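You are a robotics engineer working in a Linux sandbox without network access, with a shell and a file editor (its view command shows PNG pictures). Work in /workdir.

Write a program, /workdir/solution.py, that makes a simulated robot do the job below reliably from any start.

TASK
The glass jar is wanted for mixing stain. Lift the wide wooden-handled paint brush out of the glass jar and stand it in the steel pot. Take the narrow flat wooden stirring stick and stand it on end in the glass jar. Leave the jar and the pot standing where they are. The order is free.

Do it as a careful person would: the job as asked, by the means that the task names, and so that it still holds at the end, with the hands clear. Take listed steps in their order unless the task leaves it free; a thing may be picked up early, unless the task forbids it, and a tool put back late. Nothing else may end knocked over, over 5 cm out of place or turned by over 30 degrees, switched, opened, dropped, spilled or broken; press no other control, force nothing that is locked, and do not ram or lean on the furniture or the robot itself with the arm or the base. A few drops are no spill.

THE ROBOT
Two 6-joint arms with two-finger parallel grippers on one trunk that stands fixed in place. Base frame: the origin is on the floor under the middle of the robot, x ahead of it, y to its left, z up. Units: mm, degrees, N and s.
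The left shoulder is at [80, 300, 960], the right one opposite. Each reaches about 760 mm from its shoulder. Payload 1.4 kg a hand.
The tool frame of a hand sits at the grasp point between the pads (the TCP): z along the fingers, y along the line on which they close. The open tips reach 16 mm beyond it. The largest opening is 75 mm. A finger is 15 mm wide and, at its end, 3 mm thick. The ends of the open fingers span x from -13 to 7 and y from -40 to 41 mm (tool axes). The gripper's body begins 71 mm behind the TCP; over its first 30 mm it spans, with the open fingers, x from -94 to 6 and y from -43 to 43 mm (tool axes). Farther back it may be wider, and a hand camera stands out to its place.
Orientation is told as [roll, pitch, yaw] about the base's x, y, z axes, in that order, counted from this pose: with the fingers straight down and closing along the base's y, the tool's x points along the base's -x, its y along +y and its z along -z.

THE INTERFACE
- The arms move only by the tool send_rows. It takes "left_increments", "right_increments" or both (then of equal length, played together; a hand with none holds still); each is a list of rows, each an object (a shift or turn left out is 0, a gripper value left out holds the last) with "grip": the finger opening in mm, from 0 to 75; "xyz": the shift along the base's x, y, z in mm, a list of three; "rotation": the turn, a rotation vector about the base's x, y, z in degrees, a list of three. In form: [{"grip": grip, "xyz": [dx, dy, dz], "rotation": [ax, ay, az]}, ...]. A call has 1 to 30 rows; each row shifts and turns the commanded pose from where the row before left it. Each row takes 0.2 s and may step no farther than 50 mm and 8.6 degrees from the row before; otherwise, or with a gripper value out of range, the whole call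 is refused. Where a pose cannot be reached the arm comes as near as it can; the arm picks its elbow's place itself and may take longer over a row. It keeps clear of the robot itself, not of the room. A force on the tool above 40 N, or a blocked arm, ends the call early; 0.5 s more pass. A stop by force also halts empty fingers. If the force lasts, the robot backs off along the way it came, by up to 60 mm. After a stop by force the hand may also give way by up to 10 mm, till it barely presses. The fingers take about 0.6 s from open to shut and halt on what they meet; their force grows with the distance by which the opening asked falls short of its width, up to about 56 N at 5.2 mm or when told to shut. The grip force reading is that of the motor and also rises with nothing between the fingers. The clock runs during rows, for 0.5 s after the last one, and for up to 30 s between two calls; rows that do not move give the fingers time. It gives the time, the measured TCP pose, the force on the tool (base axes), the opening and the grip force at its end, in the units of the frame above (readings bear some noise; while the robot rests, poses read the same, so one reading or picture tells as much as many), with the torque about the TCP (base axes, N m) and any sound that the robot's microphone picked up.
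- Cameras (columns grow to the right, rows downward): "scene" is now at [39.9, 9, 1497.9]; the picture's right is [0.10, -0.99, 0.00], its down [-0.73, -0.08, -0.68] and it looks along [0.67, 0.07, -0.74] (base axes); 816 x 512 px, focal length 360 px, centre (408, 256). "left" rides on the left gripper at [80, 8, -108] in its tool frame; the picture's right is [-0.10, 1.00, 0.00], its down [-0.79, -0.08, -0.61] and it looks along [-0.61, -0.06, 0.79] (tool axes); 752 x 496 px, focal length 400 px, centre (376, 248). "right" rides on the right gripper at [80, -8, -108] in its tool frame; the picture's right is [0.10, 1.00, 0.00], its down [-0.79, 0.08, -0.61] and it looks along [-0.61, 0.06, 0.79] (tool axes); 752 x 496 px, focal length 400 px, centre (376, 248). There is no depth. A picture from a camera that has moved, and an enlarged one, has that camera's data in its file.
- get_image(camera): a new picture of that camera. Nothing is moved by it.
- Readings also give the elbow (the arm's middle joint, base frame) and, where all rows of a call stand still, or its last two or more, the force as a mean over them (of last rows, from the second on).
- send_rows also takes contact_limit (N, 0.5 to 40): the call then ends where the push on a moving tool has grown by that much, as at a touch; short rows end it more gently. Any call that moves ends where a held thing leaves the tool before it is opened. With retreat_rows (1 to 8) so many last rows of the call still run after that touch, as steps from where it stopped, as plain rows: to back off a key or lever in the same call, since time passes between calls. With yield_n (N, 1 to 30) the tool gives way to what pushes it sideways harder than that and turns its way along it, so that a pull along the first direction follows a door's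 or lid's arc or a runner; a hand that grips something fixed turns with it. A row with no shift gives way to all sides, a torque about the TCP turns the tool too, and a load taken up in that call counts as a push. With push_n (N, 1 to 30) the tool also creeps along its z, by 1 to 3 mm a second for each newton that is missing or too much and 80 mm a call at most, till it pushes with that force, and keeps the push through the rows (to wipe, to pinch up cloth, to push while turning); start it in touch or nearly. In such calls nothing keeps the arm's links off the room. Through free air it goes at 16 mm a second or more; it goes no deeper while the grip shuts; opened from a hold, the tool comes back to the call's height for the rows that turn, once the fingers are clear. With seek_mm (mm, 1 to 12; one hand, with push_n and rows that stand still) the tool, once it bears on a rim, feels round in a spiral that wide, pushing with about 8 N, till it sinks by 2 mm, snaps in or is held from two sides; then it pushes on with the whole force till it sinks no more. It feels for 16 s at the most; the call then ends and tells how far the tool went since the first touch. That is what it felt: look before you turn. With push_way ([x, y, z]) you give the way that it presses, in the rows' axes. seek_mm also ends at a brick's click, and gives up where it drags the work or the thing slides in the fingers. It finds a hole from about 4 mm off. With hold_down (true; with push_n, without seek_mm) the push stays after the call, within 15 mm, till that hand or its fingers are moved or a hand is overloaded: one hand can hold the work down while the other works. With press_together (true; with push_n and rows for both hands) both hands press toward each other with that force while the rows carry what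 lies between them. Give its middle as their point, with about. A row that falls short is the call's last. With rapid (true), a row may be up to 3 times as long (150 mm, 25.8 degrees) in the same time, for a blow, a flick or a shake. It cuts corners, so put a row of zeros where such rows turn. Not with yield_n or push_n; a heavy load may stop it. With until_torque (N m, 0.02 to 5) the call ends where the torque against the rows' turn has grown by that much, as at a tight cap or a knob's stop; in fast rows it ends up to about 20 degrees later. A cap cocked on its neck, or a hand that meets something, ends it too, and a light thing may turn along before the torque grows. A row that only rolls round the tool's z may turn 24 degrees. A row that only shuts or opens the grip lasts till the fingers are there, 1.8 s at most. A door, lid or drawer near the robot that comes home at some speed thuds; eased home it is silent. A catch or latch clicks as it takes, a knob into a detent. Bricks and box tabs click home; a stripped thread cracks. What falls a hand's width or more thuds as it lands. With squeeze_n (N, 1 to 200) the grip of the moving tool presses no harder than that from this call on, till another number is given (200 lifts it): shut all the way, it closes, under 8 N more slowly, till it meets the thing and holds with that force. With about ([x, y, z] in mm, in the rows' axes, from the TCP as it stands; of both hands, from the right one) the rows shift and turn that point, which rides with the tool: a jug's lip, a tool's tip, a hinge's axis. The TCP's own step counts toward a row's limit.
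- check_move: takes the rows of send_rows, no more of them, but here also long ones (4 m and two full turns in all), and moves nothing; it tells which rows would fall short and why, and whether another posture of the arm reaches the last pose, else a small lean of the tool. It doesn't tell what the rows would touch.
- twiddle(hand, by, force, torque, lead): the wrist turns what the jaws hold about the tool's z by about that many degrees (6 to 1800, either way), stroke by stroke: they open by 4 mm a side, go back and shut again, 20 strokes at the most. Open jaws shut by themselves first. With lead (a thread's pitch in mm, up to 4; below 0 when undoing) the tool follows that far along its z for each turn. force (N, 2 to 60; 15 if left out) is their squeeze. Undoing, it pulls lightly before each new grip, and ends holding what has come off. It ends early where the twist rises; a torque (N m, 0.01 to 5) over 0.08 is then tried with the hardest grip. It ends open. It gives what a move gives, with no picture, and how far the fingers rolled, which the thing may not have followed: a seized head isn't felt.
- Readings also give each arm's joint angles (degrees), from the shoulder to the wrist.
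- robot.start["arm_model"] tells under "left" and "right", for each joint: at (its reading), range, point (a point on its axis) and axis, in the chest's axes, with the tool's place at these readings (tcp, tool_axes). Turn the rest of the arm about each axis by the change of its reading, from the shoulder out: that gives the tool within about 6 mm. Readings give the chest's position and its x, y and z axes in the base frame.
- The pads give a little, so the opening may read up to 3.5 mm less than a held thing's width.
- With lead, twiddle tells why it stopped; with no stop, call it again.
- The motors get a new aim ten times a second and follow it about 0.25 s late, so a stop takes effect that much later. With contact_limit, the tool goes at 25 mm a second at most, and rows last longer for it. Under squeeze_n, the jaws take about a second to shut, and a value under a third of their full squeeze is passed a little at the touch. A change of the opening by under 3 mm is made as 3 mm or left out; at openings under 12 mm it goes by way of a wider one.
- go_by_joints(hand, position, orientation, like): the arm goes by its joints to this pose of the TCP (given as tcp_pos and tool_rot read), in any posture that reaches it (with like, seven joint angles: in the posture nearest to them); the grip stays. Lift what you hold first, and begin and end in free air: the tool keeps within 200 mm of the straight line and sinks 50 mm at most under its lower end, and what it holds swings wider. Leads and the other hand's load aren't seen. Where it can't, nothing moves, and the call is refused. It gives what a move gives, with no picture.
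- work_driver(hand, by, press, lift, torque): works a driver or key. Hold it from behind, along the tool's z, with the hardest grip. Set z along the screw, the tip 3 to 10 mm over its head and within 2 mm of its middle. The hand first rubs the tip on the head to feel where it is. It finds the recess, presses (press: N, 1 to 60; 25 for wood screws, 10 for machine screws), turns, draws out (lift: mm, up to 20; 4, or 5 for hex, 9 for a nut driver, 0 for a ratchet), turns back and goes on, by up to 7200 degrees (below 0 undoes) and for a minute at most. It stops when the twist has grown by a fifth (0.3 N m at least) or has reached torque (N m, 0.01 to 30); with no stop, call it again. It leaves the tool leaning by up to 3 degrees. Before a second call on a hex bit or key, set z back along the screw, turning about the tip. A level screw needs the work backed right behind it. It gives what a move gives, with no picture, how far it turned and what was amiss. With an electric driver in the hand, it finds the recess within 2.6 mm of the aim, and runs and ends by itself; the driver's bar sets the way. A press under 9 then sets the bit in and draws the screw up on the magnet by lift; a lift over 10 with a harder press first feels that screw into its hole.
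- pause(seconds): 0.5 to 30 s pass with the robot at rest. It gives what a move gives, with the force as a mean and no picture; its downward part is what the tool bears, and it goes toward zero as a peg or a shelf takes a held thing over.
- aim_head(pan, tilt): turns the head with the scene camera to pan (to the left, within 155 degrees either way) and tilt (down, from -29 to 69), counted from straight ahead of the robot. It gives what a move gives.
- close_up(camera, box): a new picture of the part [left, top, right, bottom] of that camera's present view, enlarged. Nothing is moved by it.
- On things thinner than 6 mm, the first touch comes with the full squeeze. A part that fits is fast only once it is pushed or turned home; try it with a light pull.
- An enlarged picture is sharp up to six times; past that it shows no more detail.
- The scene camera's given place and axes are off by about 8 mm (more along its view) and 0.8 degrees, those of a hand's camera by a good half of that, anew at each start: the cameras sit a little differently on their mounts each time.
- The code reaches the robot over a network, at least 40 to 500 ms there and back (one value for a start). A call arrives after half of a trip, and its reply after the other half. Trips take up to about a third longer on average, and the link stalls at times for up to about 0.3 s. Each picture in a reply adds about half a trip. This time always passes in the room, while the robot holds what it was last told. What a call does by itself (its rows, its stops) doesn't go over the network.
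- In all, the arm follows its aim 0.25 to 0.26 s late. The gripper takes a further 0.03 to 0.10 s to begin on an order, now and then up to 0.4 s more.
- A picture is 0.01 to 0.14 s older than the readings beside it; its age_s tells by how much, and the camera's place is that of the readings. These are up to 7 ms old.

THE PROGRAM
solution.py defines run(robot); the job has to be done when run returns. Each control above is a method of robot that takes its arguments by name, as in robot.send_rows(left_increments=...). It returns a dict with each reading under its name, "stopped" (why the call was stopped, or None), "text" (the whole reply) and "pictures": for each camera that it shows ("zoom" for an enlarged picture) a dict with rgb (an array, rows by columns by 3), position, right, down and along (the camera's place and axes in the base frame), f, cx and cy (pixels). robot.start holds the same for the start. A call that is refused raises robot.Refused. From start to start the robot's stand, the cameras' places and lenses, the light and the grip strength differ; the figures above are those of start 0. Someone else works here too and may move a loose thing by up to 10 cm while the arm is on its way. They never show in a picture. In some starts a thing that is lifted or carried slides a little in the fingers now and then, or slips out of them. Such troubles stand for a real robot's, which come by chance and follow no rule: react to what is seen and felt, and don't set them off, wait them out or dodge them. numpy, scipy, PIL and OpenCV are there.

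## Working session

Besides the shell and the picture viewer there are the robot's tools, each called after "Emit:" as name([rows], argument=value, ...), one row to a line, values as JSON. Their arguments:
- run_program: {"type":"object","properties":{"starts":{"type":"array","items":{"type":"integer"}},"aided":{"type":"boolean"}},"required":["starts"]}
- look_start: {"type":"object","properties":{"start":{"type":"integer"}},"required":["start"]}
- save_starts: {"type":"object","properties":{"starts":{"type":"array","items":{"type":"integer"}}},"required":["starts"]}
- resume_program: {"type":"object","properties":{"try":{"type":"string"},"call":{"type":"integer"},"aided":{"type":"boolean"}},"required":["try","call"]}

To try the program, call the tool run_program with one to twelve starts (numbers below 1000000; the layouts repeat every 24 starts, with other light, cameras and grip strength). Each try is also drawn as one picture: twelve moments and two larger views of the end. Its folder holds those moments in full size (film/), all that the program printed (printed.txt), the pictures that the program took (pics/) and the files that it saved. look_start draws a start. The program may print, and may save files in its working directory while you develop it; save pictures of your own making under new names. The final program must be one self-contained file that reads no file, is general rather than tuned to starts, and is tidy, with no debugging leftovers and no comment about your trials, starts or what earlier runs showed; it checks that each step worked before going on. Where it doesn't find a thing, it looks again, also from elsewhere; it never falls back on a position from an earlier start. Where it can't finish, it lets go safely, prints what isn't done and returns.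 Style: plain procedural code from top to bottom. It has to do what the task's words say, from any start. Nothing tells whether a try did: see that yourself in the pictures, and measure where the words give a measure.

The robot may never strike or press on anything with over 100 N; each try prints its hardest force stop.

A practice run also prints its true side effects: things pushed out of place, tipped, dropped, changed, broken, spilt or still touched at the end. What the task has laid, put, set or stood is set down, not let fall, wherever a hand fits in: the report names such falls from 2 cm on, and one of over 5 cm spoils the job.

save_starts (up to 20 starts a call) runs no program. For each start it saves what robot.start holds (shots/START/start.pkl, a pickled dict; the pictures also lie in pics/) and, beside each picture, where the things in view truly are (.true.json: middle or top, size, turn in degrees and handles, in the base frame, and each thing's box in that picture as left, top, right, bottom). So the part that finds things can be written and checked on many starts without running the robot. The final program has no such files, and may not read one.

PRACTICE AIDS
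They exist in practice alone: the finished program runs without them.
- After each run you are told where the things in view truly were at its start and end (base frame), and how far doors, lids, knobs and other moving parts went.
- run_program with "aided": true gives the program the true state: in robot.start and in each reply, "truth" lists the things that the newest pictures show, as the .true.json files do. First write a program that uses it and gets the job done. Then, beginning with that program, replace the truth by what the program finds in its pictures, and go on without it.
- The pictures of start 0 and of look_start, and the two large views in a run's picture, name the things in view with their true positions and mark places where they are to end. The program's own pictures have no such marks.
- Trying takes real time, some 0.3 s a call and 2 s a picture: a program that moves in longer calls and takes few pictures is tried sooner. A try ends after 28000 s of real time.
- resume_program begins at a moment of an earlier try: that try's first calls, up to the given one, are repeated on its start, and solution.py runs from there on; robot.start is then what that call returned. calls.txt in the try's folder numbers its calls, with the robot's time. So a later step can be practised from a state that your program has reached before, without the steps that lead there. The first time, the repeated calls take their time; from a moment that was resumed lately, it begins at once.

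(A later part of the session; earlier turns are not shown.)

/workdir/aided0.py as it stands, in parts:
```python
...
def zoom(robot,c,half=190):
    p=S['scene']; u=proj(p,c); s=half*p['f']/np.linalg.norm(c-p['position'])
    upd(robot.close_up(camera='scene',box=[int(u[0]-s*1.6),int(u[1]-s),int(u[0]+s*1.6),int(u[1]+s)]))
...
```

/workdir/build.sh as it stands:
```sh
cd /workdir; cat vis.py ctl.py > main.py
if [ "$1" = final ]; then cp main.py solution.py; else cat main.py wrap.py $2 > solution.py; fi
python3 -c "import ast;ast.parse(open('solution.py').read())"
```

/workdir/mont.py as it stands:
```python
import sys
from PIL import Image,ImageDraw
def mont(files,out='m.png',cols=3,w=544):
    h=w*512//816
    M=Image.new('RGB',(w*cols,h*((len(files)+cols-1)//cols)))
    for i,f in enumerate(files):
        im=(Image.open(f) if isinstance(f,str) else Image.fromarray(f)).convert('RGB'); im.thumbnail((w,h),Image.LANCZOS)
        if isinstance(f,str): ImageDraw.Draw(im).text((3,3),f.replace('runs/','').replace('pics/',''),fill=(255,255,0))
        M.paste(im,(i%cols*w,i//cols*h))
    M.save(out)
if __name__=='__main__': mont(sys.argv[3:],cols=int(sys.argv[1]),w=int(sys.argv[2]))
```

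View /workdir/m.png

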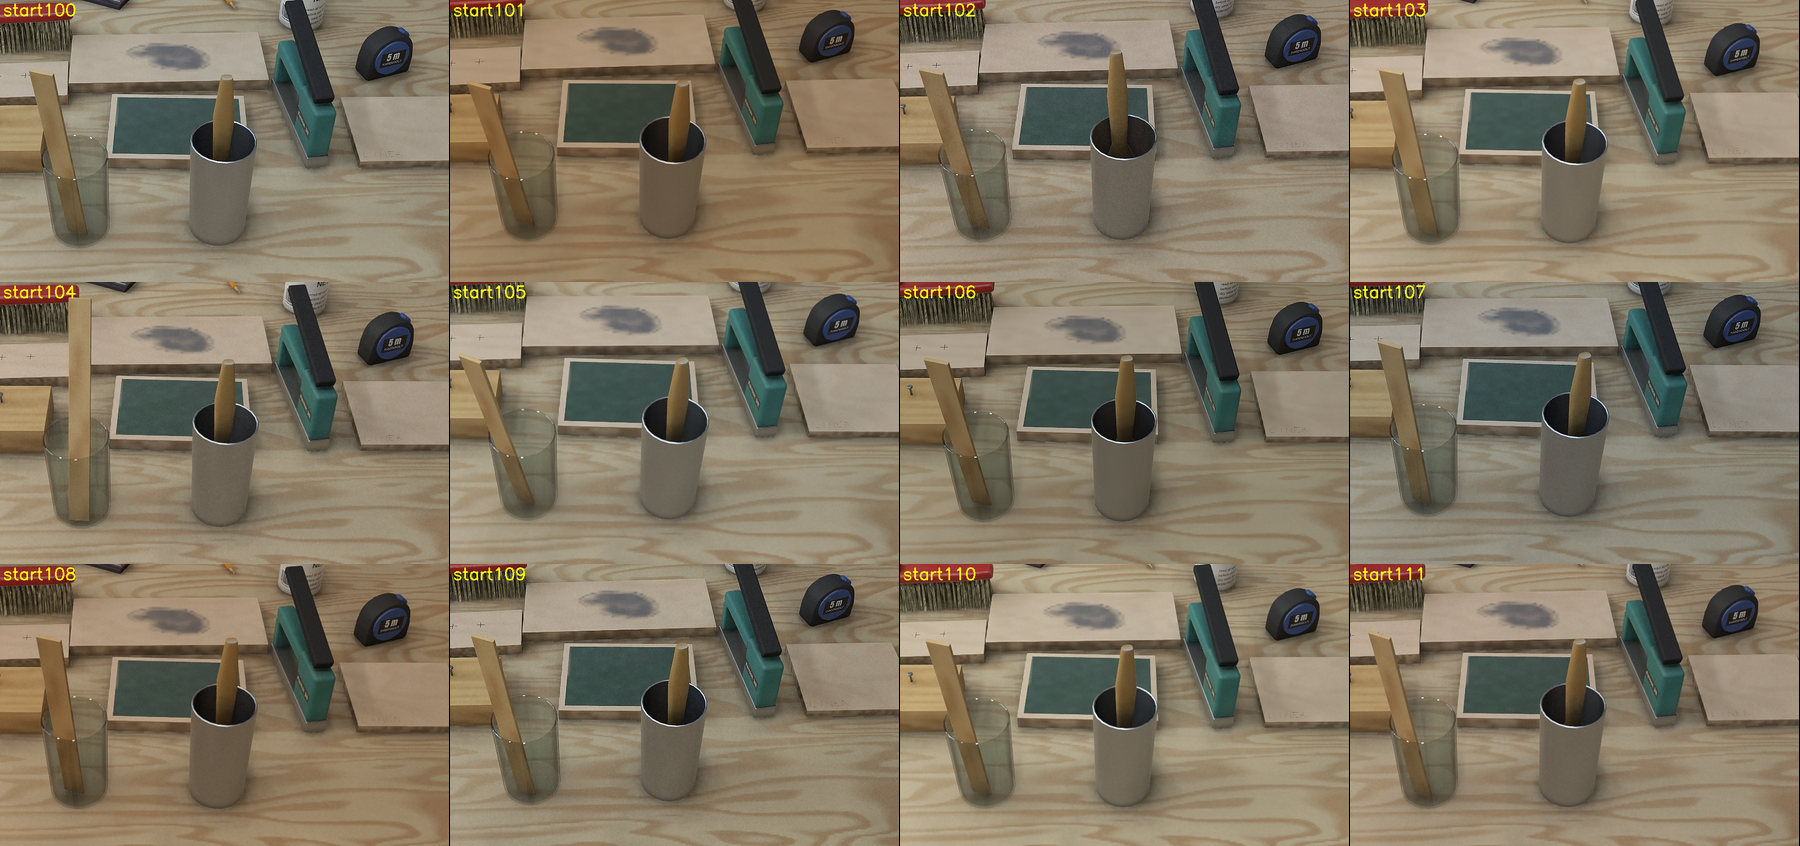

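View /workdir/m0.png

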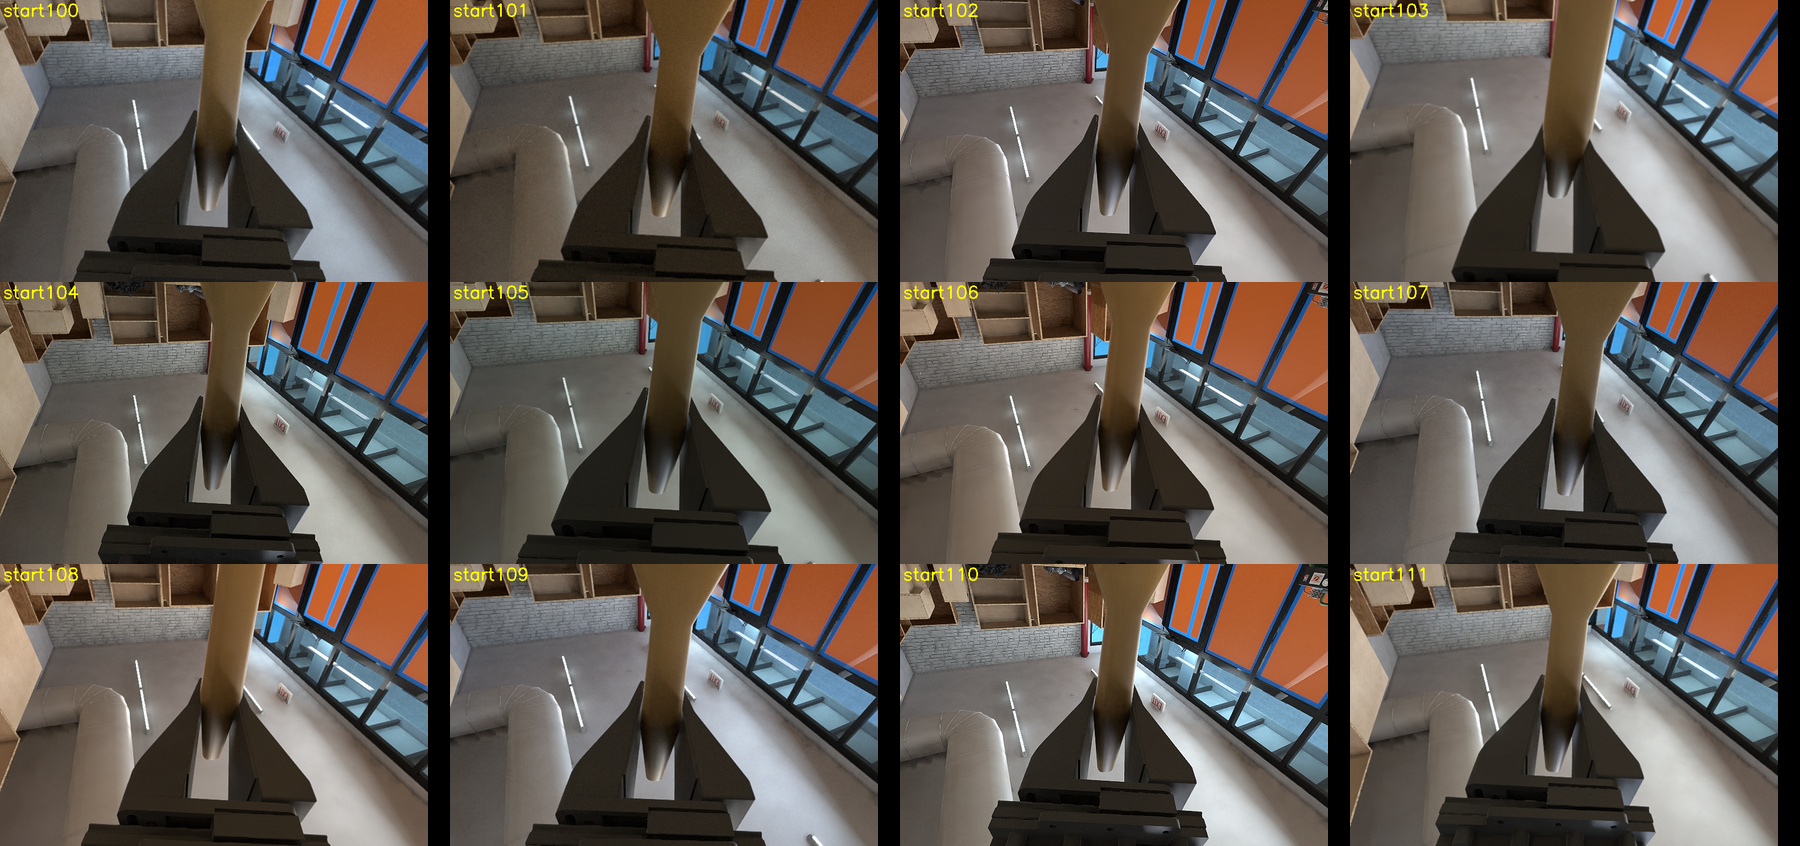

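View /workdir/runs/025_start104/film.png

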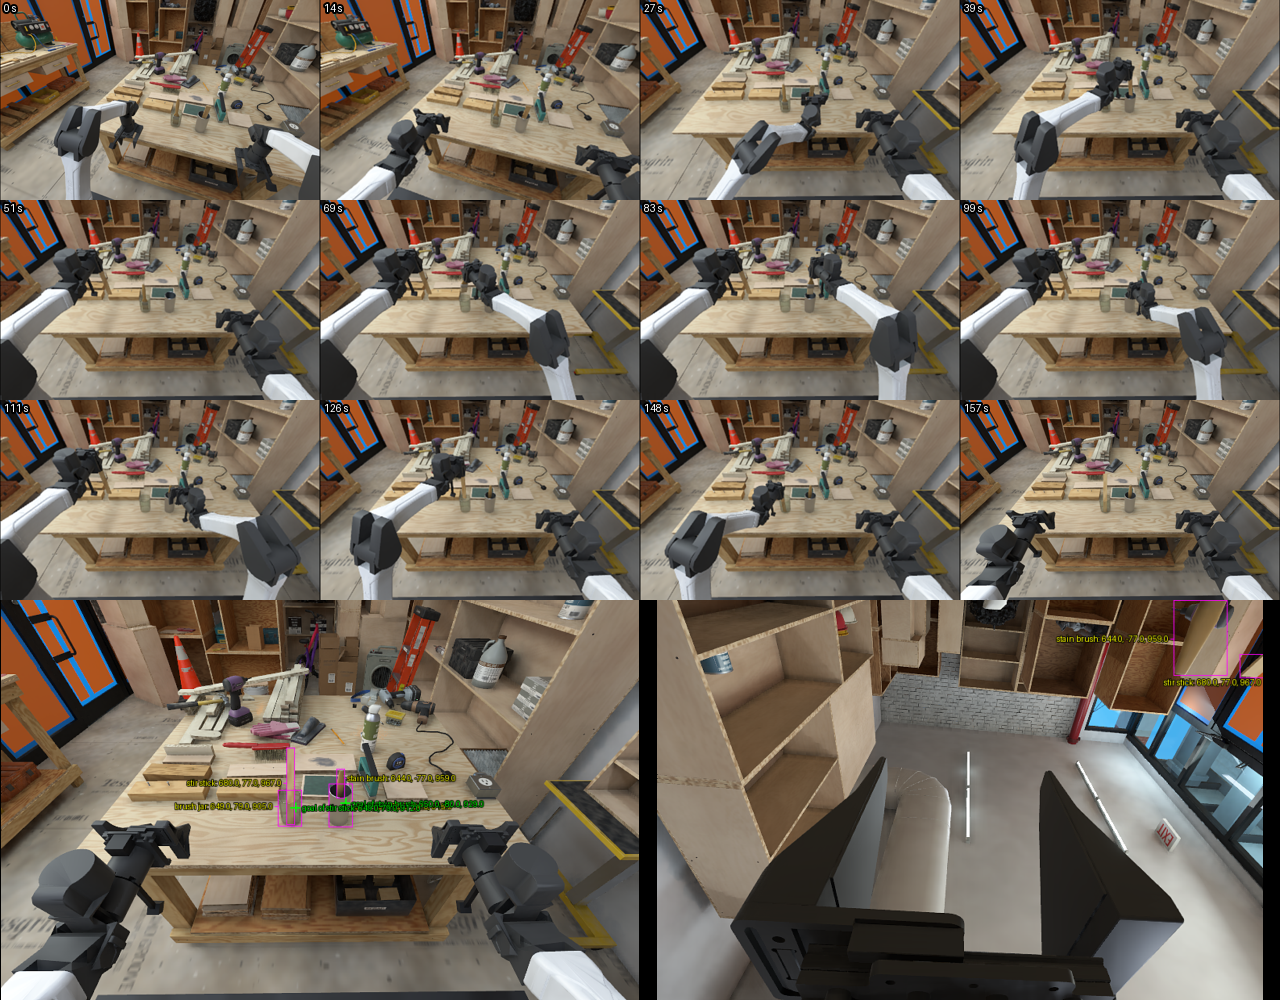

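Emit:
run_program(starts=[2012,2013,2014,2015,3016,3017,3018,3019,40004,40005,40006,40007], aided=false)

```text
start 2012: the program ran to its end; ended at 165 s after 130 calls; force stops 0; side effects: none; picture: runs/026_start2012/film.png
truly, at the start (base frame, mm): stain brush middle [650.0, 80.0, 959.0], turned -90.0 degrees; stick pot middle [650.0, -80.0, 915.0], turned -90.0 degrees; stir stick middle [625.0, -80.0, 975.0], turned -90.0 degrees; brush jar middle [650.0, 80.0, 905.0], turned -90.0 degrees; toe kick block middle [785.0, 240.0, 869.0], turned -90.0 degrees; drawer liner panel middle [810.0, -340.0, 856.0], turned -90.0 degrees; staple gun middle [830.0, -200.0, 894.0], turned -82.0 degrees; wall cleat middle [775.0, 530.0, 869.0], turned -88.0 degrees
truly, at the end (base frame, mm): stain brush middle [666.0, -75.0, 957.0], turned -80.0 degrees; stick pot middle [650.0, -80.0, 915.0], turned -90.0 degrees; stir stick middle [633.0, 83.0, 979.0], turned -107.0 degrees; brush jar middle [649.0, 80.0, 905.0], turned -90.0 degrees; toe kick block middle [785.0, 240.0, 869.0], turned -90.0 degrees; nail middle [795.0, 190.0, 898.0], slid to 0.0 (shut 0.0, open 14.0); staple gun lever middle [829.0, -200.0, 967.0], turned to -0.0 degrees (shut 0.0, open 19.0)
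truly, parts that move: staple gun lever turns from 0 (shut) to 19 (open) degrees: -0 at the start, -0 to -0 on the way, -0 at the end; nail slides from 0 (shut) to 14 (open) mm: 0 at the start, 0 to 0 on the way, 0 at the end
Done: the brush stands in the pot and the stick in the jar.

start 2013: the program ran to its end; ended at 274 s after 235 calls; force stops 0; side effects: none; picture: runs/026_start2013/film.png
truly, at the start (base frame, mm): stain brush middle [550.0, 80.0, 959.0], turned -90.0 degrees; stick pot middle [550.0, -80.0, 915.0], turned -90.0 degrees; stir stick middle [525.0, -80.0, 975.0], turned -90.0 degrees; brush jar middle [550.0, 80.0, 905.0], turned -90.0 degrees; toe kick block middle [685.0, 240.0, 869.0], turned -90.0 degrees; drawer liner panel middle [710.0, -340.0, 856.0], turned -90.0 degrees; staple gun middle [730.0, -200.0, 894.0], turned -82.0 degrees; staple gun lever middle [729.0, -200.0, 967.0], turned to -0.0 degrees (shut 0.0, open 19.0); wall cleat middle [675.0, 530.0, 869.0], turned -88.0 degrees; felted display panel middle [710.0, -40.0, 859.0], turned -92.0 degrees; shelf pin rail middle [810.0, 230.0, 859.0], turned -87.0 degrees
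truly, at the end (base frame, mm): stain brush middle [425.0, -352.0, 858.0], turned -4.0 degrees; stick pot middle [555.0, -52.0, 922.0], turned -85.0 degrees; stir stick middle [466.0, 372.0, 852.0], turned -178.0 degrees; brush jar middle [546.0, 78.0, 905.0], turned -85.0 degrees; staple gun lever middle [729.0, -200.0, 967.0], turned to -0.0 degrees (shut 0.0, open 19.0); drawer liner panel middle [710.0, -340.0, 856.0], turned -90.0 degrees; staple gun middle [730.0, -200.0, 894.0], turned -82.0 degrees; toe kick block middle [685.0, 240.0, 869.0], turned -90.0 degrees; wall cleat middle [675.0, 530.0, 869.0], turned -88.0 degrees; felted display panel middle [710.0, -40.0, 859.0], turned -92.0 degrees
truly, parts that move: staple gun lever turns from 0 (shut) to 19 (open) degrees: -0 at the start, -0 to -0 on the way, -0 at the end; nail slides from 0 (shut) to 14 (open) mm: 0 at the start, 0 to 0 on the way, 0 at the end; spray adhesive button slides from 0 (shut) to 3 (open) mm: -0 at the start, -0 to -0 on the way, -0 at the end
Setback: the brush does not come to stand on the floor of the pot
Setback: the pot is not to be seen
Setback: the pot is not to be seen
Setback: the pot is not to be seen
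Setback: the pot is not to be seen
Setback: the pot is not to be seen
Setback: the pot is not to be seen
Setback: the pot is not to be seen
Not done: the stick is not seen to stand in the jar.
Not done: the brush is not seen to stand in the pot.

start 2014: the program ran to its end; ended at 157 s after 119 calls; force stops 0; side effects: none; picture: runs/026_start2014/film.png
truly, at the start (base frame, mm): stain brush middle [600.0, 130.0, 959.0], turned -90.0 degrees; stick pot middle [600.0, -30.0, 915.0], turned -90.0 degrees; stir stick middle [575.0, -30.0, 975.0], turned -90.0 degrees; brush jar middle [600.0, 130.0, 905.0], turned -90.0 degrees; toe kick block middle [735.0, 290.0, 869.0], turned -90.0 degrees; drawer liner panel middle [760.0, -290.0, 856.0], turned -90.0 degrees; staple gun middle [780.0, -150.0, 894.0], turned -82.0 degrees; staple gun lever middle [779.0, -150.0, 967.0], turned to -0.0 degrees (shut 0.0, open 19.0); wall cleat middle [725.0, 580.0, 869.0], turned -88.0 degrees
truly, at the end (base frame, mm): stain brush middle [597.0, -32.0, 959.0], turned -73.0 degrees; stick pot middle [600.0, -30.0, 915.0], turned -90.0 degrees; stir stick middle [577.0, 147.0, 979.0], turned -107.0 degrees; brush jar middle [600.0, 131.0, 905.0], turned -89.0 degrees; nail middle [745.0, 240.0, 898.0], slid to 0.0 (shut 0.0, open 14.0); toe kick block middle [735.0, 290.0, 869.0], turned -90.0 degrees; drawer liner panel middle [760.0, -290.0, 856.0], turned -90.0 degrees; staple gun lever middle [779.0, -150.0, 967.0], turned to -0.0 degrees (shut 0.0, open 19.0); staple gun middle [780.0, -150.0, 894.0], turned -82.0 degrees
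truly, parts that move: staple gun lever turns from 0 (shut) to 19 (open) degrees: -0 at the start, -0 to -0 on the way, -0 at the end; nail slides from 0 (shut) to 14 (open) mm: 0 at the start, 0 to 0 on the way, 0 at the end
Done: the brush stands in the pot and the stick in the jar.

start 2015: the program ran to its end; ended at 168 s after 122 calls; force stops 0; side effects: none; picture: runs/026_start2015/film.png
truly, at the start (base frame, mm): stain brush middle [600.0, 80.0, 959.0], turned -90.0 degrees; stick pot middle [600.0, -80.0, 915.0], turned -90.0 degrees; stir stick middle [575.0, -80.0, 975.0], turned -90.0 degrees; brush jar middle [600.0, 80.0, 905.0], turned -90.0 degrees; toe kick block middle [735.0, 240.0, 869.0], turned -90.0 degrees; drawer liner panel middle [760.0, -340.0, 856.0], turned -90.0 degrees; staple gun middle [780.0, -200.0, 894.0], turned -82.0 degrees; wall cleat middle [725.0, 530.0, 869.0], turned -88.0 degrees; staple gun lever middle [779.0, -200.0, 967.0], turned to -0.0 degrees (shut 0.0, open 19.0); felted display panel middle [760.0, -40.0, 859.0], turned -92.0 degrees
truly, at the end (base frame, mm): stain brush middle [594.0, -77.0, 959.0], turned -73.0 degrees; stick pot middle [600.0, -80.0, 915.0], turned -90.0 degrees; stir stick middle [568.0, 86.0, 979.0], turned -109.0 degrees; brush jar middle [595.0, 81.0, 905.0], turned -94.0 degrees; toe kick block middle [735.0, 240.0, 869.0], turned -90.0 degrees; nail middle [745.0, 190.0, 898.0], slid to 0.0 (shut 0.0, open 14.0); staple gun lever middle [779.0, -200.0, 967.0], turned to -0.0 degrees (shut 0.0, open 19.0); staple gun middle [780.0, -200.0, 894.0], turned -82.0 degrees; drawer liner panel middle [760.0, -340.0, 856.0], turned -90.0 degrees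; wall cleat middle [725.0, 530.0, 869.0], turned -88.0 degrees
truly, parts that move: staple gun lever turns from 0 (shut) to 19 (open) degrees: -0 at the start, -0 to -0 on the way, -0 at the end; nail slides from 0 (shut) to 14 (open) mm: 0 at the start, 0 to 0 on the way, 0 at the end
Done: the brush stands in the pot and the stick in the jar.

start 3016: the program ran to its end; ended at 163 s after 117 calls; force stops 0; side effects: none; picture: runs/026_start3016/film.png
truly, at the start (base frame, mm): stain brush middle [650.0, 80.0, 959.0], turned -90.0 degrees; stick pot middle [650.0, -80.0, 915.0], turned -90.0 degrees; stir stick middle [625.0, -80.0, 975.0], turned -90.0 degrees; brush jar middle [650.0, 80.0, 905.0], turned -90.0 degrees; toe kick block middle [785.0, 240.0, 869.0], turned -90.0 degrees; drawer liner panel middle [810.0, -340.0, 856.0], turned -90.0 degrees; staple gun middle [830.0, -200.0, 894.0], turned -82.0 degrees; wall cleat middle [775.0, 530.0, 869.0], turned -88.0 degrees
truly, at the end (base frame, mm): stain brush middle [630.0, -84.0, 959.0], turned -76.0 degrees; stick pot middle [650.0, -80.0, 915.0], turned -90.0 degrees; stir stick middle [621.0, 91.0, 977.0], turned -111.0 degrees; brush jar middle [650.0, 80.0, 905.0], turned -90.0 degrees
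truly, parts that move: staple gun lever turns from 0 (shut) to 19 (open) degrees: -0 at the start, -0 to -0 on the way, -0 at the end; nail slides from 0 (shut) to 14 (open) mm: 0 at the start, 0 to 0 on the way, 0 at the end
Done: the brush stands in the pot and the stick in the jar.

start 3017: the program ran to its end; ended at 168 s after 126 calls; force stops 0; side effects: none; picture: runs/026_start3017/film.png
truly, at the start (base frame, mm): stain brush middle [550.0, 80.0, 959.0], turned -90.0 degrees; stick pot middle [550.0, -80.0, 915.0], turned -90.0 degrees; stir stick middle [525.0, -80.0, 975.0], turned -90.0 degrees; brush jar middle [550.0, 80.0, 905.0], turned -90.0 degrees; toe kick block middle [685.0, 240.0, 869.0], turned -90.0 degrees; drawer liner panel middle [710.0, -340.0, 856.0], turned -90.0 degrees; staple gun middle [730.0, -200.0, 894.0], turned -82.0 degrees; staple gun lever middle [729.0, -200.0, 967.0], turned to -0.0 degrees (shut 0.0, open 19.0); wall cleat middle [675.0, 530.0, 869.0], turned -88.0 degrees; felted display panel middle [710.0, -40.0, 859.0], turned -92.0 degrees; shelf pin rail middle [810.0, 230.0, 859.0], turned -87.0 degrees
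truly, at the end (base frame, mm): stain brush middle [532.0, -88.0, 959.0], turned -60.0 degrees; stick pot middle [550.0, -80.0, 915.0], turned -90.0 degrees; stir stick middle [521.0, 91.0, 978.0], turned -108.0 degrees; brush jar middle [549.0, 81.0, 905.0], turned -88.0 degrees; toe kick block middle [685.0, 240.0, 869.0], turned -90.0 degrees; nail middle [695.0, 190.0, 898.0], slid to 0.0 (shut 0.0, open 14.0); staple gun lever middle [729.0, -200.0, 967.0], turned to -0.0 degrees (shut 0.0, open 19.0); staple gun middle [730.0, -200.0, 894.0], turned -82.0 degrees; wall cleat middle [675.0, 530.0, 869.0], turned -88.0 degrees; drawer liner panel middle [710.0, -340.0, 856.0], turned -90.0 degrees
truly, parts that move: staple gun lever turns from 0 (shut) to 19 (open) degrees: -0 at the start, -0 to -0 on the way, -0 at the end; nail slides from 0 (shut) to 14 (open) mm: 0 at the start, 0 to 0 on the way, 0 at the end
Done: the brush stands in the pot and the stick in the jar.

start 3018: the program ran to its end; ended at 183 s after 126 calls; force stops 0; side effects: none; picture: runs/026_start3018/film.png
truly, at the start (base frame, mm): stain brush middle [600.0, 130.0, 959.0], turned -90.0 degrees; stick pot middle [600.0, -30.0, 915.0], turned -90.0 degrees; stir stick middle [575.0, -30.0, 975.0], turned -90.0 degrees; brush jar middle [600.0, 130.0, 905.0], turned -90.0 degrees; toe kick block middle [735.0, 290.0, 869.0], turned -90.0 degrees; drawer liner panel middle [760.0, -290.0, 856.0], turned -90.0 degrees; staple gun middle [780.0, -150.0, 894.0], turned -82.0 degrees; staple gun lever middle [779.0, -150.0, 967.0], turned to -0.0 degrees (shut 0.0, open 19.0); wall cleat middle [725.0, 580.0, 869.0], turned -88.0 degrees
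truly, at the end (base frame, mm): stain brush middle [617.0, -27.0, 957.0], turned -76.0 degrees; stick pot middle [600.0, -30.0, 915.0], turned -90.0 degrees; stir stick middle [570.0, 138.0, 978.0], turned -105.0 degrees; brush jar middle [600.0, 130.0, 905.0], turned -90.0 degrees; nail middle [745.0, 240.0, 898.0], slid to 0.0 (shut 0.0, open 14.0); toe kick block middle [735.0, 290.0, 869.0], turned -90.0 degrees; drawer liner panel middle [760.0, -290.0, 856.0], turned -90.0 degrees; staple gun lever middle [779.0, -150.0, 967.0], turned to -0.0 degrees (shut 0.0, open 19.0); staple gun middle [780.0, -150.0, 894.0], turned -82.0 degrees
truly, parts that move: staple gun lever turns from 0 (shut) to 19 (open) degrees: -0 at the start, -0 to -0 on the way, -0 at the end; nail slides from 0 (shut) to 14 (open) mm: 0 at the start, 0 to 0 on the way, 0 at the end
Done: the brush stands in the pot and the stick in the jar.

start 3019: the program ran to its end; ended at 155 s after 114 calls; force stops 0; side effects: none; picture: runs/026_start3019/film.png
truly, at the start (base frame, mm): stain brush middle [600.0, 80.0, 959.0], turned -90.0 degrees; stick pot middle [600.0, -80.0, 915.0], turned -90.0 degrees; stir stick middle [575.0, -80.0, 975.0], turned -90.0 degrees; brush jar middle [600.0, 80.0, 905.0], turned -90.0 degrees; toe kick block middle [735.0, 240.0, 869.0], turned -90.0 degrees; drawer liner panel middle [760.0, -340.0, 856.0], turned -90.0 degrees; staple gun middle [780.0, -200.0, 894.0], turned -82.0 degrees; wall cleat middle [725.0, 530.0, 869.0], turned -88.0 degrees; staple gun lever middle [779.0, -200.0, 967.0], turned to -0.0 degrees (shut 0.0, open 19.0); felted display panel middle [760.0, -40.0, 859.0], turned -92.0 degrees
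truly, at the end (base frame, mm): stain brush middle [595.0, -82.0, 959.0], turned -66.0 degrees; stick pot middle [600.0, -80.0, 915.0], turned -90.0 degrees; stir stick middle [573.0, 90.0, 979.0], turned -112.0 degrees; brush jar middle [600.0, 80.0, 905.0], turned -90.0 degrees; toe kick block middle [735.0, 240.0, 869.0], turned -90.0 degrees; nail middle [745.0, 190.0, 898.0], slid to 0.0 (shut 0.0, open 14.0); staple gun lever middle [779.0, -200.0, 967.0], turned to -0.0 degrees (shut 0.0, open 19.0); staple gun middle [780.0, -200.0, 894.0], turned -82.0 degrees; drawer liner panel middle [760.0, -340.0, 856.0], turned -90.0 degrees
truly, parts that move: staple gun lever turns from 0 (shut) to 19 (open) degrees: -0 at the start, -0 to -0 on the way, -0 at the end; nail slides from 0 (shut) to 14 (open) mm: 0 at the start, 0 to 0 on the way, 0 at the end
Done: the brush stands in the pot and the stick in the jar.

start 40004: the program ran to its end; ended at 161 s after 119 calls; force stops 0; side effects: none; picture: runs/026_start40004/film.png
truly, at the start (base frame, mm): stain brush middle [650.0, 80.0, 959.0], turned -90.0 degrees; stick pot middle [650.0, -80.0, 915.0], turned -90.0 degrees; stir stick middle [625.0, -80.0, 975.0], turned -90.0 degrees; brush jar middle [650.0, 80.0, 905.0], turned -90.0 degrees; toe kick block middle [785.0, 240.0, 869.0], turned -90.0 degrees; drawer liner panel middle [810.0, -340.0, 856.0], turned -90.0 degrees; staple gun middle [830.0, -200.0, 894.0], turned -82.0 degrees; wall cleat middle [775.0, 530.0, 869.0], turned -88.0 degrees
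truly, at the end (base frame, mm): stain brush middle [669.0, -77.0, 958.0], turned -81.0 degrees; stick pot middle [650.0, -80.0, 915.0], turned -90.0 degrees; stir stick middle [624.0, 94.0, 978.0], turned -116.0 degrees; brush jar middle [650.0, 80.0, 905.0], turned -90.0 degrees; toe kick block middle [785.0, 240.0, 869.0], turned -90.0 degrees; nail middle [795.0, 190.0, 898.0], slid to 0.0 (shut 0.0, open 14.0); staple gun lever middle [829.0, -200.0, 967.0], turned to -0.0 degrees (shut 0.0, open 19.0)
truly, parts that move: staple gun lever turns from 0 (shut) to 19 (open) degrees: -0 at the start, -0 to -0 on the way, -0 at the end; nail slides from 0 (shut) to 14 (open) mm: 0 at the start, 0 to 0 on the way, 0 at the end
Done: the brush stands in the pot and the stick in the jar.

start 40005: the program ran to its end; ended at 187 s after 119 calls; force stops 0; side effects: none; picture: runs/026_start40005/film.png
truly, at the start (base frame, mm): stain brush middle [550.0, 80.0, 959.0], turned -90.0 degrees; stick pot middle [550.0, -80.0, 915.0], turned -90.0 degrees; stir stick middle [525.0, -80.0, 975.0], turned -90.0 degrees; brush jar middle [550.0, 80.0, 905.0], turned -90.0 degrees; toe kick block middle [685.0, 240.0, 869.0], turned -90.0 degrees; drawer liner panel middle [710.0, -340.0, 856.0], turned -90.0 degrees; staple gun middle [730.0, -200.0, 894.0], turned -82.0 degrees; staple gun lever middle [729.0, -200.0, 967.0], turned to -0.0 degrees (shut 0.0, open 19.0); wall cleat middle [675.0, 530.0, 869.0], turned -88.0 degrees; felted display panel middle [710.0, -40.0, 859.0], turned -92.0 degrees; shelf pin rail middle [810.0, 230.0, 859.0], turned -87.0 degrees
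truly, at the end (base frame, mm): stain brush middle [570.0, -88.0, 959.0], turned -114.0 degrees; stick pot middle [552.0, -82.0, 915.0], turned -87.0 degrees; stir stick middle [519.0, 92.0, 978.0], turned -112.0 degrees; brush jar middle [547.0, 80.0, 905.0], turned -87.0 degrees; staple gun lever middle [729.0, -200.0, 967.0], turned to -0.0 degrees (shut 0.0, open 19.0); staple gun middle [730.0, -200.0, 894.0], turned -82.0 degrees; drawer liner panel middle [710.0, -340.0, 856.0], turned -90.0 degrees; toe kick block middle [685.0, 240.0, 869.0], turned -90.0 degrees; nail middle [695.0, 190.0, 898.0], slid to 0.0 (shut 0.0, open 14.0); wall cleat middle [675.0, 530.0, 869.0], turned -88.0 degrees; felted display panel middle [710.0, -40.0, 859.0], turned -92.0 degrees
truly, parts that move: staple gun lever turns from 0 (shut) to 19 (open) degrees: -0 at the start, -0 to -0 on the way, -0 at the end; nail slides from 0 (shut) to 14 (open) mm: 0 at the start, 0 to 0 on the way, 0 at the end; spray adhesive button slides from 0 (shut) to 3 (open) mm: -0 at the start, -0 to -0 on the way, -0 at the end
Done: the brush stands in the pot and the stick in the jar.

start 40006: the program ran to its end; ended at 163 s after 121 calls; force stops 0; side effects: none; picture: runs/026_start40006/film.png
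truly, at the start (base frame, mm): stain brush middle [600.0, 130.0, 959.0], turned -90.0 degrees; stick pot middle [600.0, -30.0, 915.0], turned -90.0 degrees; stir stick middle [575.0, -30.0, 975.0], turned -90.0 degrees; brush jar middle [600.0, 130.0, 905.0], turned -90.0 degrees; toe kick block middle [735.0, 290.0, 869.0], turned -90.0 degrees; drawer liner panel middle [760.0, -290.0, 856.0], turned -90.0 degrees; staple gun middle [780.0, -150.0, 894.0], turned -82.0 degrees; staple gun lever middle [779.0, -150.0, 967.0], turned to -0.0 degrees (shut 0.0, open 19.0); wall cleat middle [725.0, 580.0, 869.0], turned -88.0 degrees
truly, at the end (base frame, mm): stain brush middle [618.0, -30.0, 958.0], turned -78.0 degrees; stick pot middle [600.0, -30.0, 915.0], turned -90.0 degrees; stir stick middle [573.0, 146.0, 979.0], turned -108.0 degrees; brush jar middle [600.0, 134.0, 905.0], turned -83.0 degrees; nail middle [745.0, 240.0, 898.0], slid to 0.0 (shut 0.0, open 14.0); toe kick block middle [735.0, 290.0, 869.0], turned -90.0 degrees; drawer liner panel middle [760.0, -290.0, 856.0], turned -90.0 degrees; staple gun lever middle [779.0, -150.0, 967.0], turned to -0.0 degrees (shut 0.0, open 19.0); staple gun middle [780.0, -150.0, 894.0], turned -82.0 degrees
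truly, parts that move: staple gun lever turns from 0 (shut) to 19 (open) degrees: -0 at the start, -0 to -0 on the way, -0 at the end; nail slides from 0 (shut) to 14 (open) mm: 0 at the start, 0 to 0 on the way, 0 at the end
Done: the brush stands in the pot and the stick in the jar.

start 40007: the program ran to its end; ended at 168 s after 126 calls; force stops 0; side effects: none; picture: runs/026_start40007/film.png
truly, at the start (base frame, mm): stain brush middle [600.0, 80.0, 959.0], turned -90.0 degrees; stick pot middle [600.0, -80.0, 915.0], turned -90.0 degrees; stir stick middle [575.0, -80.0, 975.0], turned -90.0 degrees; brush jar middle [600.0, 80.0, 905.0], turned -90.0 degrees; toe kick block middle [735.0, 240.0, 869.0], turned -90.0 degrees; drawer liner panel middle [760.0, -340.0, 856.0], turned -90.0 degrees; staple gun middle [780.0, -200.0, 894.0], turned -82.0 degrees; wall cleat middle [725.0, 530.0, 869.0], turned -88.0 degrees; staple gun lever middle [779.0, -200.0, 967.0], turned to -0.0 degrees (shut 0.0, open 19.0); felted display panel middle [760.0, -40.0, 859.0], turned -92.0 degrees
truly, at the end (base frame, mm): stain brush middle [597.0, -81.0, 959.0], turned -65.0 degrees; stick pot middle [600.0, -80.0, 915.0], turned -90.0 degrees; stir stick middle [573.0, 94.0, 978.0], turned -116.0 degrees; brush jar middle [600.0, 80.0, 905.0], turned -91.0 degrees; toe kick block middle [735.0, 240.0, 869.0], turned -90.0 degrees; nail middle [745.0, 190.0, 898.0], slid to 0.0 (shut 0.0, open 14.0); staple gun lever middle [779.0, -200.0, 967.0], turned to -0.0 degrees (shut 0.0, open 19.0); staple gun middle [780.0, -200.0, 894.0], turned -82.0 degrees; drawer liner panel middle [760.0, -340.0, 856.0], turned -90.0 degrees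; wall cleat middle [725.0, 530.0, 869.0], turned -88.0 degrees
truly, parts that move: staple gun lever turns from 0 (shut) to 19 (open) degrees: -0 at the start, -0 to -0 on the way, -0 at the end; nail slides from 0 (shut) to 14 (open) mm: 0 at the start, 0 to 0 on the way, 0 at the end
Done: the brush stands in the pot and the stick in the jar.
```

```bash
cd /workdir
ls runs/026_start2013/pics | sed -n 14,34p | tr '\n' ' '; python3 - <<'E'
import glob,numpy as np,cv2
from PIL import Image
from mont import mont
fs=sorted(glob.glob('/workdir/runs/026_start2013/pics/*.png'))
i=[k for k,f in enumerate(fs) if 'right' in f][2]
ims=[]
for f in fs[i+2:i+14]:
    im=np.array(Image.open(f).convert('RGB'));cv2.putText(im,f.split('/')[-1],(5,28),0,1,(255,255,0),2);ims.append(im)
mont(ims,cols=4,w=450)
E
```

```text
013_zoom.png 014_zoom.json 014_zoom.png 015_zoom.json 015_zoom.png 016_zoom.json 016_zoom.png 021_left.json 021_left.png 026_left.json 026_left.png 031_left.json 031_left.png 033_left.json 033_left.png 037_left.json 037_left.png 042_left.json 042_left.png 043_zoom.json 043_zoom.png 
```

View /workdir/m.png

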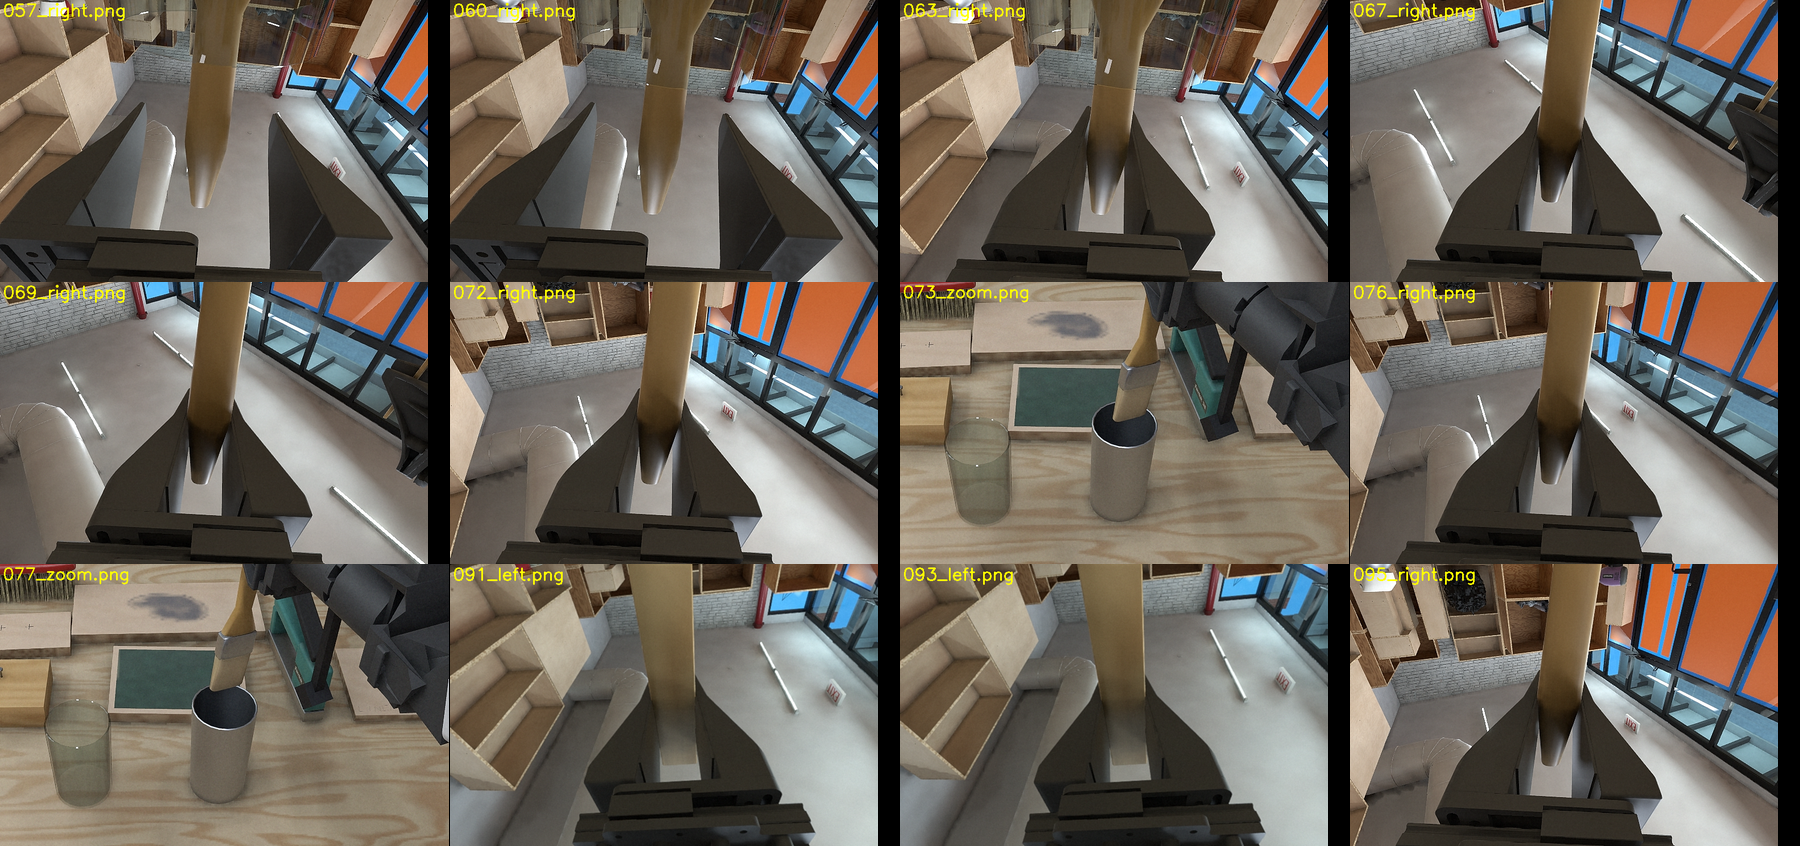

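```bash
cd /workdir && sh build.sh dev && sed -n 72,92p runs/026_start2013/calls.txt | tr '\n' ';'; ls runs/026_start2013/film; python3 - <<'E'
import glob,numpy as np,cv2
from PIL import Image
from mont import mont
fs=sorted(glob.glob('/workdir/runs/026_start2013/pics/*zoom.png'))
fs=[f for f in fs if int(f.split('/')[-1][:3])>95][:2]
ims=[np.array(Image.open(f).convert('RGB')) for f in fs]
for f in sorted(glob.glob('/workdir/runs/026_start2013/film/*.png'))[4:6]:
    im=np.array(Image.open(f).convert('RGB'));h,w=im.shape[:2];im=cv2.resize(im[h//5:h//5+h//2,w//4+w//16:3*w//4+w//16],(w,h));cv2.putText(im,f.split('/')[-1],(5,28),0,1,(255,255,0),2);ims.append(im)
mont(ims,cols=4,w=450)
E
```

```text
72 100.5 s send_rows;73 101.5 s send_rows;74 102.6 s pause;75 102.7 s get_image;76 104.2 s send_rows;77 104.3 s get_image;78 105.7 s pause;79 105.8 s get_image;80 108.8 s send_rows;81 108.9 s get_image;82 112.4 s send_rows;83 112.5 s get_image;84 114.2 s aim_head;85 114.3 s get_image;86 114.5 s close_up;87 114.7 s close_up;88 118.0 s send_rows;89 119.1 s send_rows;90 119.2 s get_image;91 119.9 s close_up;92 120.2 s close_up;00_0s.png
01_16s.png
02_41s.png
03_58s.png
04_84s.png
05_102s.png
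06_128s.png
07_146s.png
08_172s.png
09_195s.png
10_234s.png
11_274s.png
```

View /workdir/m.png

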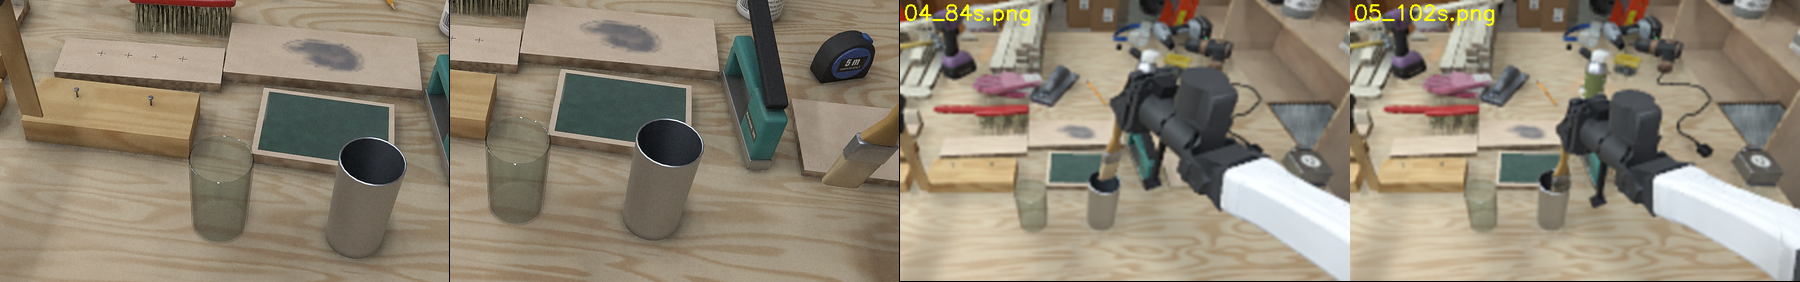

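Emit:
run_program(starts=[2013], aided=true)

```text
start 2013: the program ran to its end; ended at 165 s after 123 calls; force stops 0; side effects: none; picture: runs/027_start2013/film.png
truly, at the start (base frame, mm): stain brush middle [550.0, 80.0, 959.0], turned -90.0 degrees; stick pot middle [550.0, -80.0, 915.0], turned -90.0 degrees; stir stick middle [525.0, -80.0, 975.0], turned -90.0 degrees; brush jar middle [550.0, 80.0, 905.0], turned -90.0 degrees; toe kick block middle [685.0, 240.0, 869.0], turned -90.0 degrees; drawer liner panel middle [710.0, -340.0, 856.0], turned -90.0 degrees; staple gun middle [730.0, -200.0, 894.0], turned -82.0 degrees; staple gun lever middle [729.0, -200.0, 967.0], turned to -0.0 degrees (shut 0.0, open 19.0); wall cleat middle [675.0, 530.0, 869.0], turned -88.0 degrees; felted display panel middle [710.0, -40.0, 859.0], turned -92.0 degrees; shelf pin rail middle [810.0, 230.0, 859.0], turned -87.0 degrees
truly, at the end (base frame, mm): stain brush middle [568.0, -88.0, 959.0], turned -116.0 degrees; stick pot middle [551.0, -82.0, 915.0], turned -88.0 degrees; stir stick middle [517.0, 89.0, 978.0], turned -113.0 degrees; brush jar middle [544.0, 77.0, 905.0], turned -97.0 degrees; staple gun lever middle [729.0, -200.0, 967.0], turned to -0.0 degrees (shut 0.0, open 19.0); staple gun middle [730.0, -200.0, 894.0], turned -82.0 degrees; drawer liner panel middle [710.0, -340.0, 856.0], turned -90.0 degrees; toe kick block middle [685.0, 240.0, 869.0], turned -90.0 degrees; wall cleat middle [675.0, 530.0, 869.0], turned -88.0 degrees; felted display panel middle [710.0, -40.0, 859.0], turned -92.0 degrees
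truly, parts that move: staple gun lever turns from 0 (shut) to 19 (open) degrees: -0 at the start, -0 to -0 on the way, -0 at the end; nail slides from 0 (shut) to 14 (open) mm: 0 at the start, 0 to 0 on the way, 0 at the end; spray adhesive button slides from 0 (shut) to 3 (open) mm: -0 at the start, -0 to -0 on the way, -0 at the end
Done: the brush stands in the pot and the stick in the jar.
```

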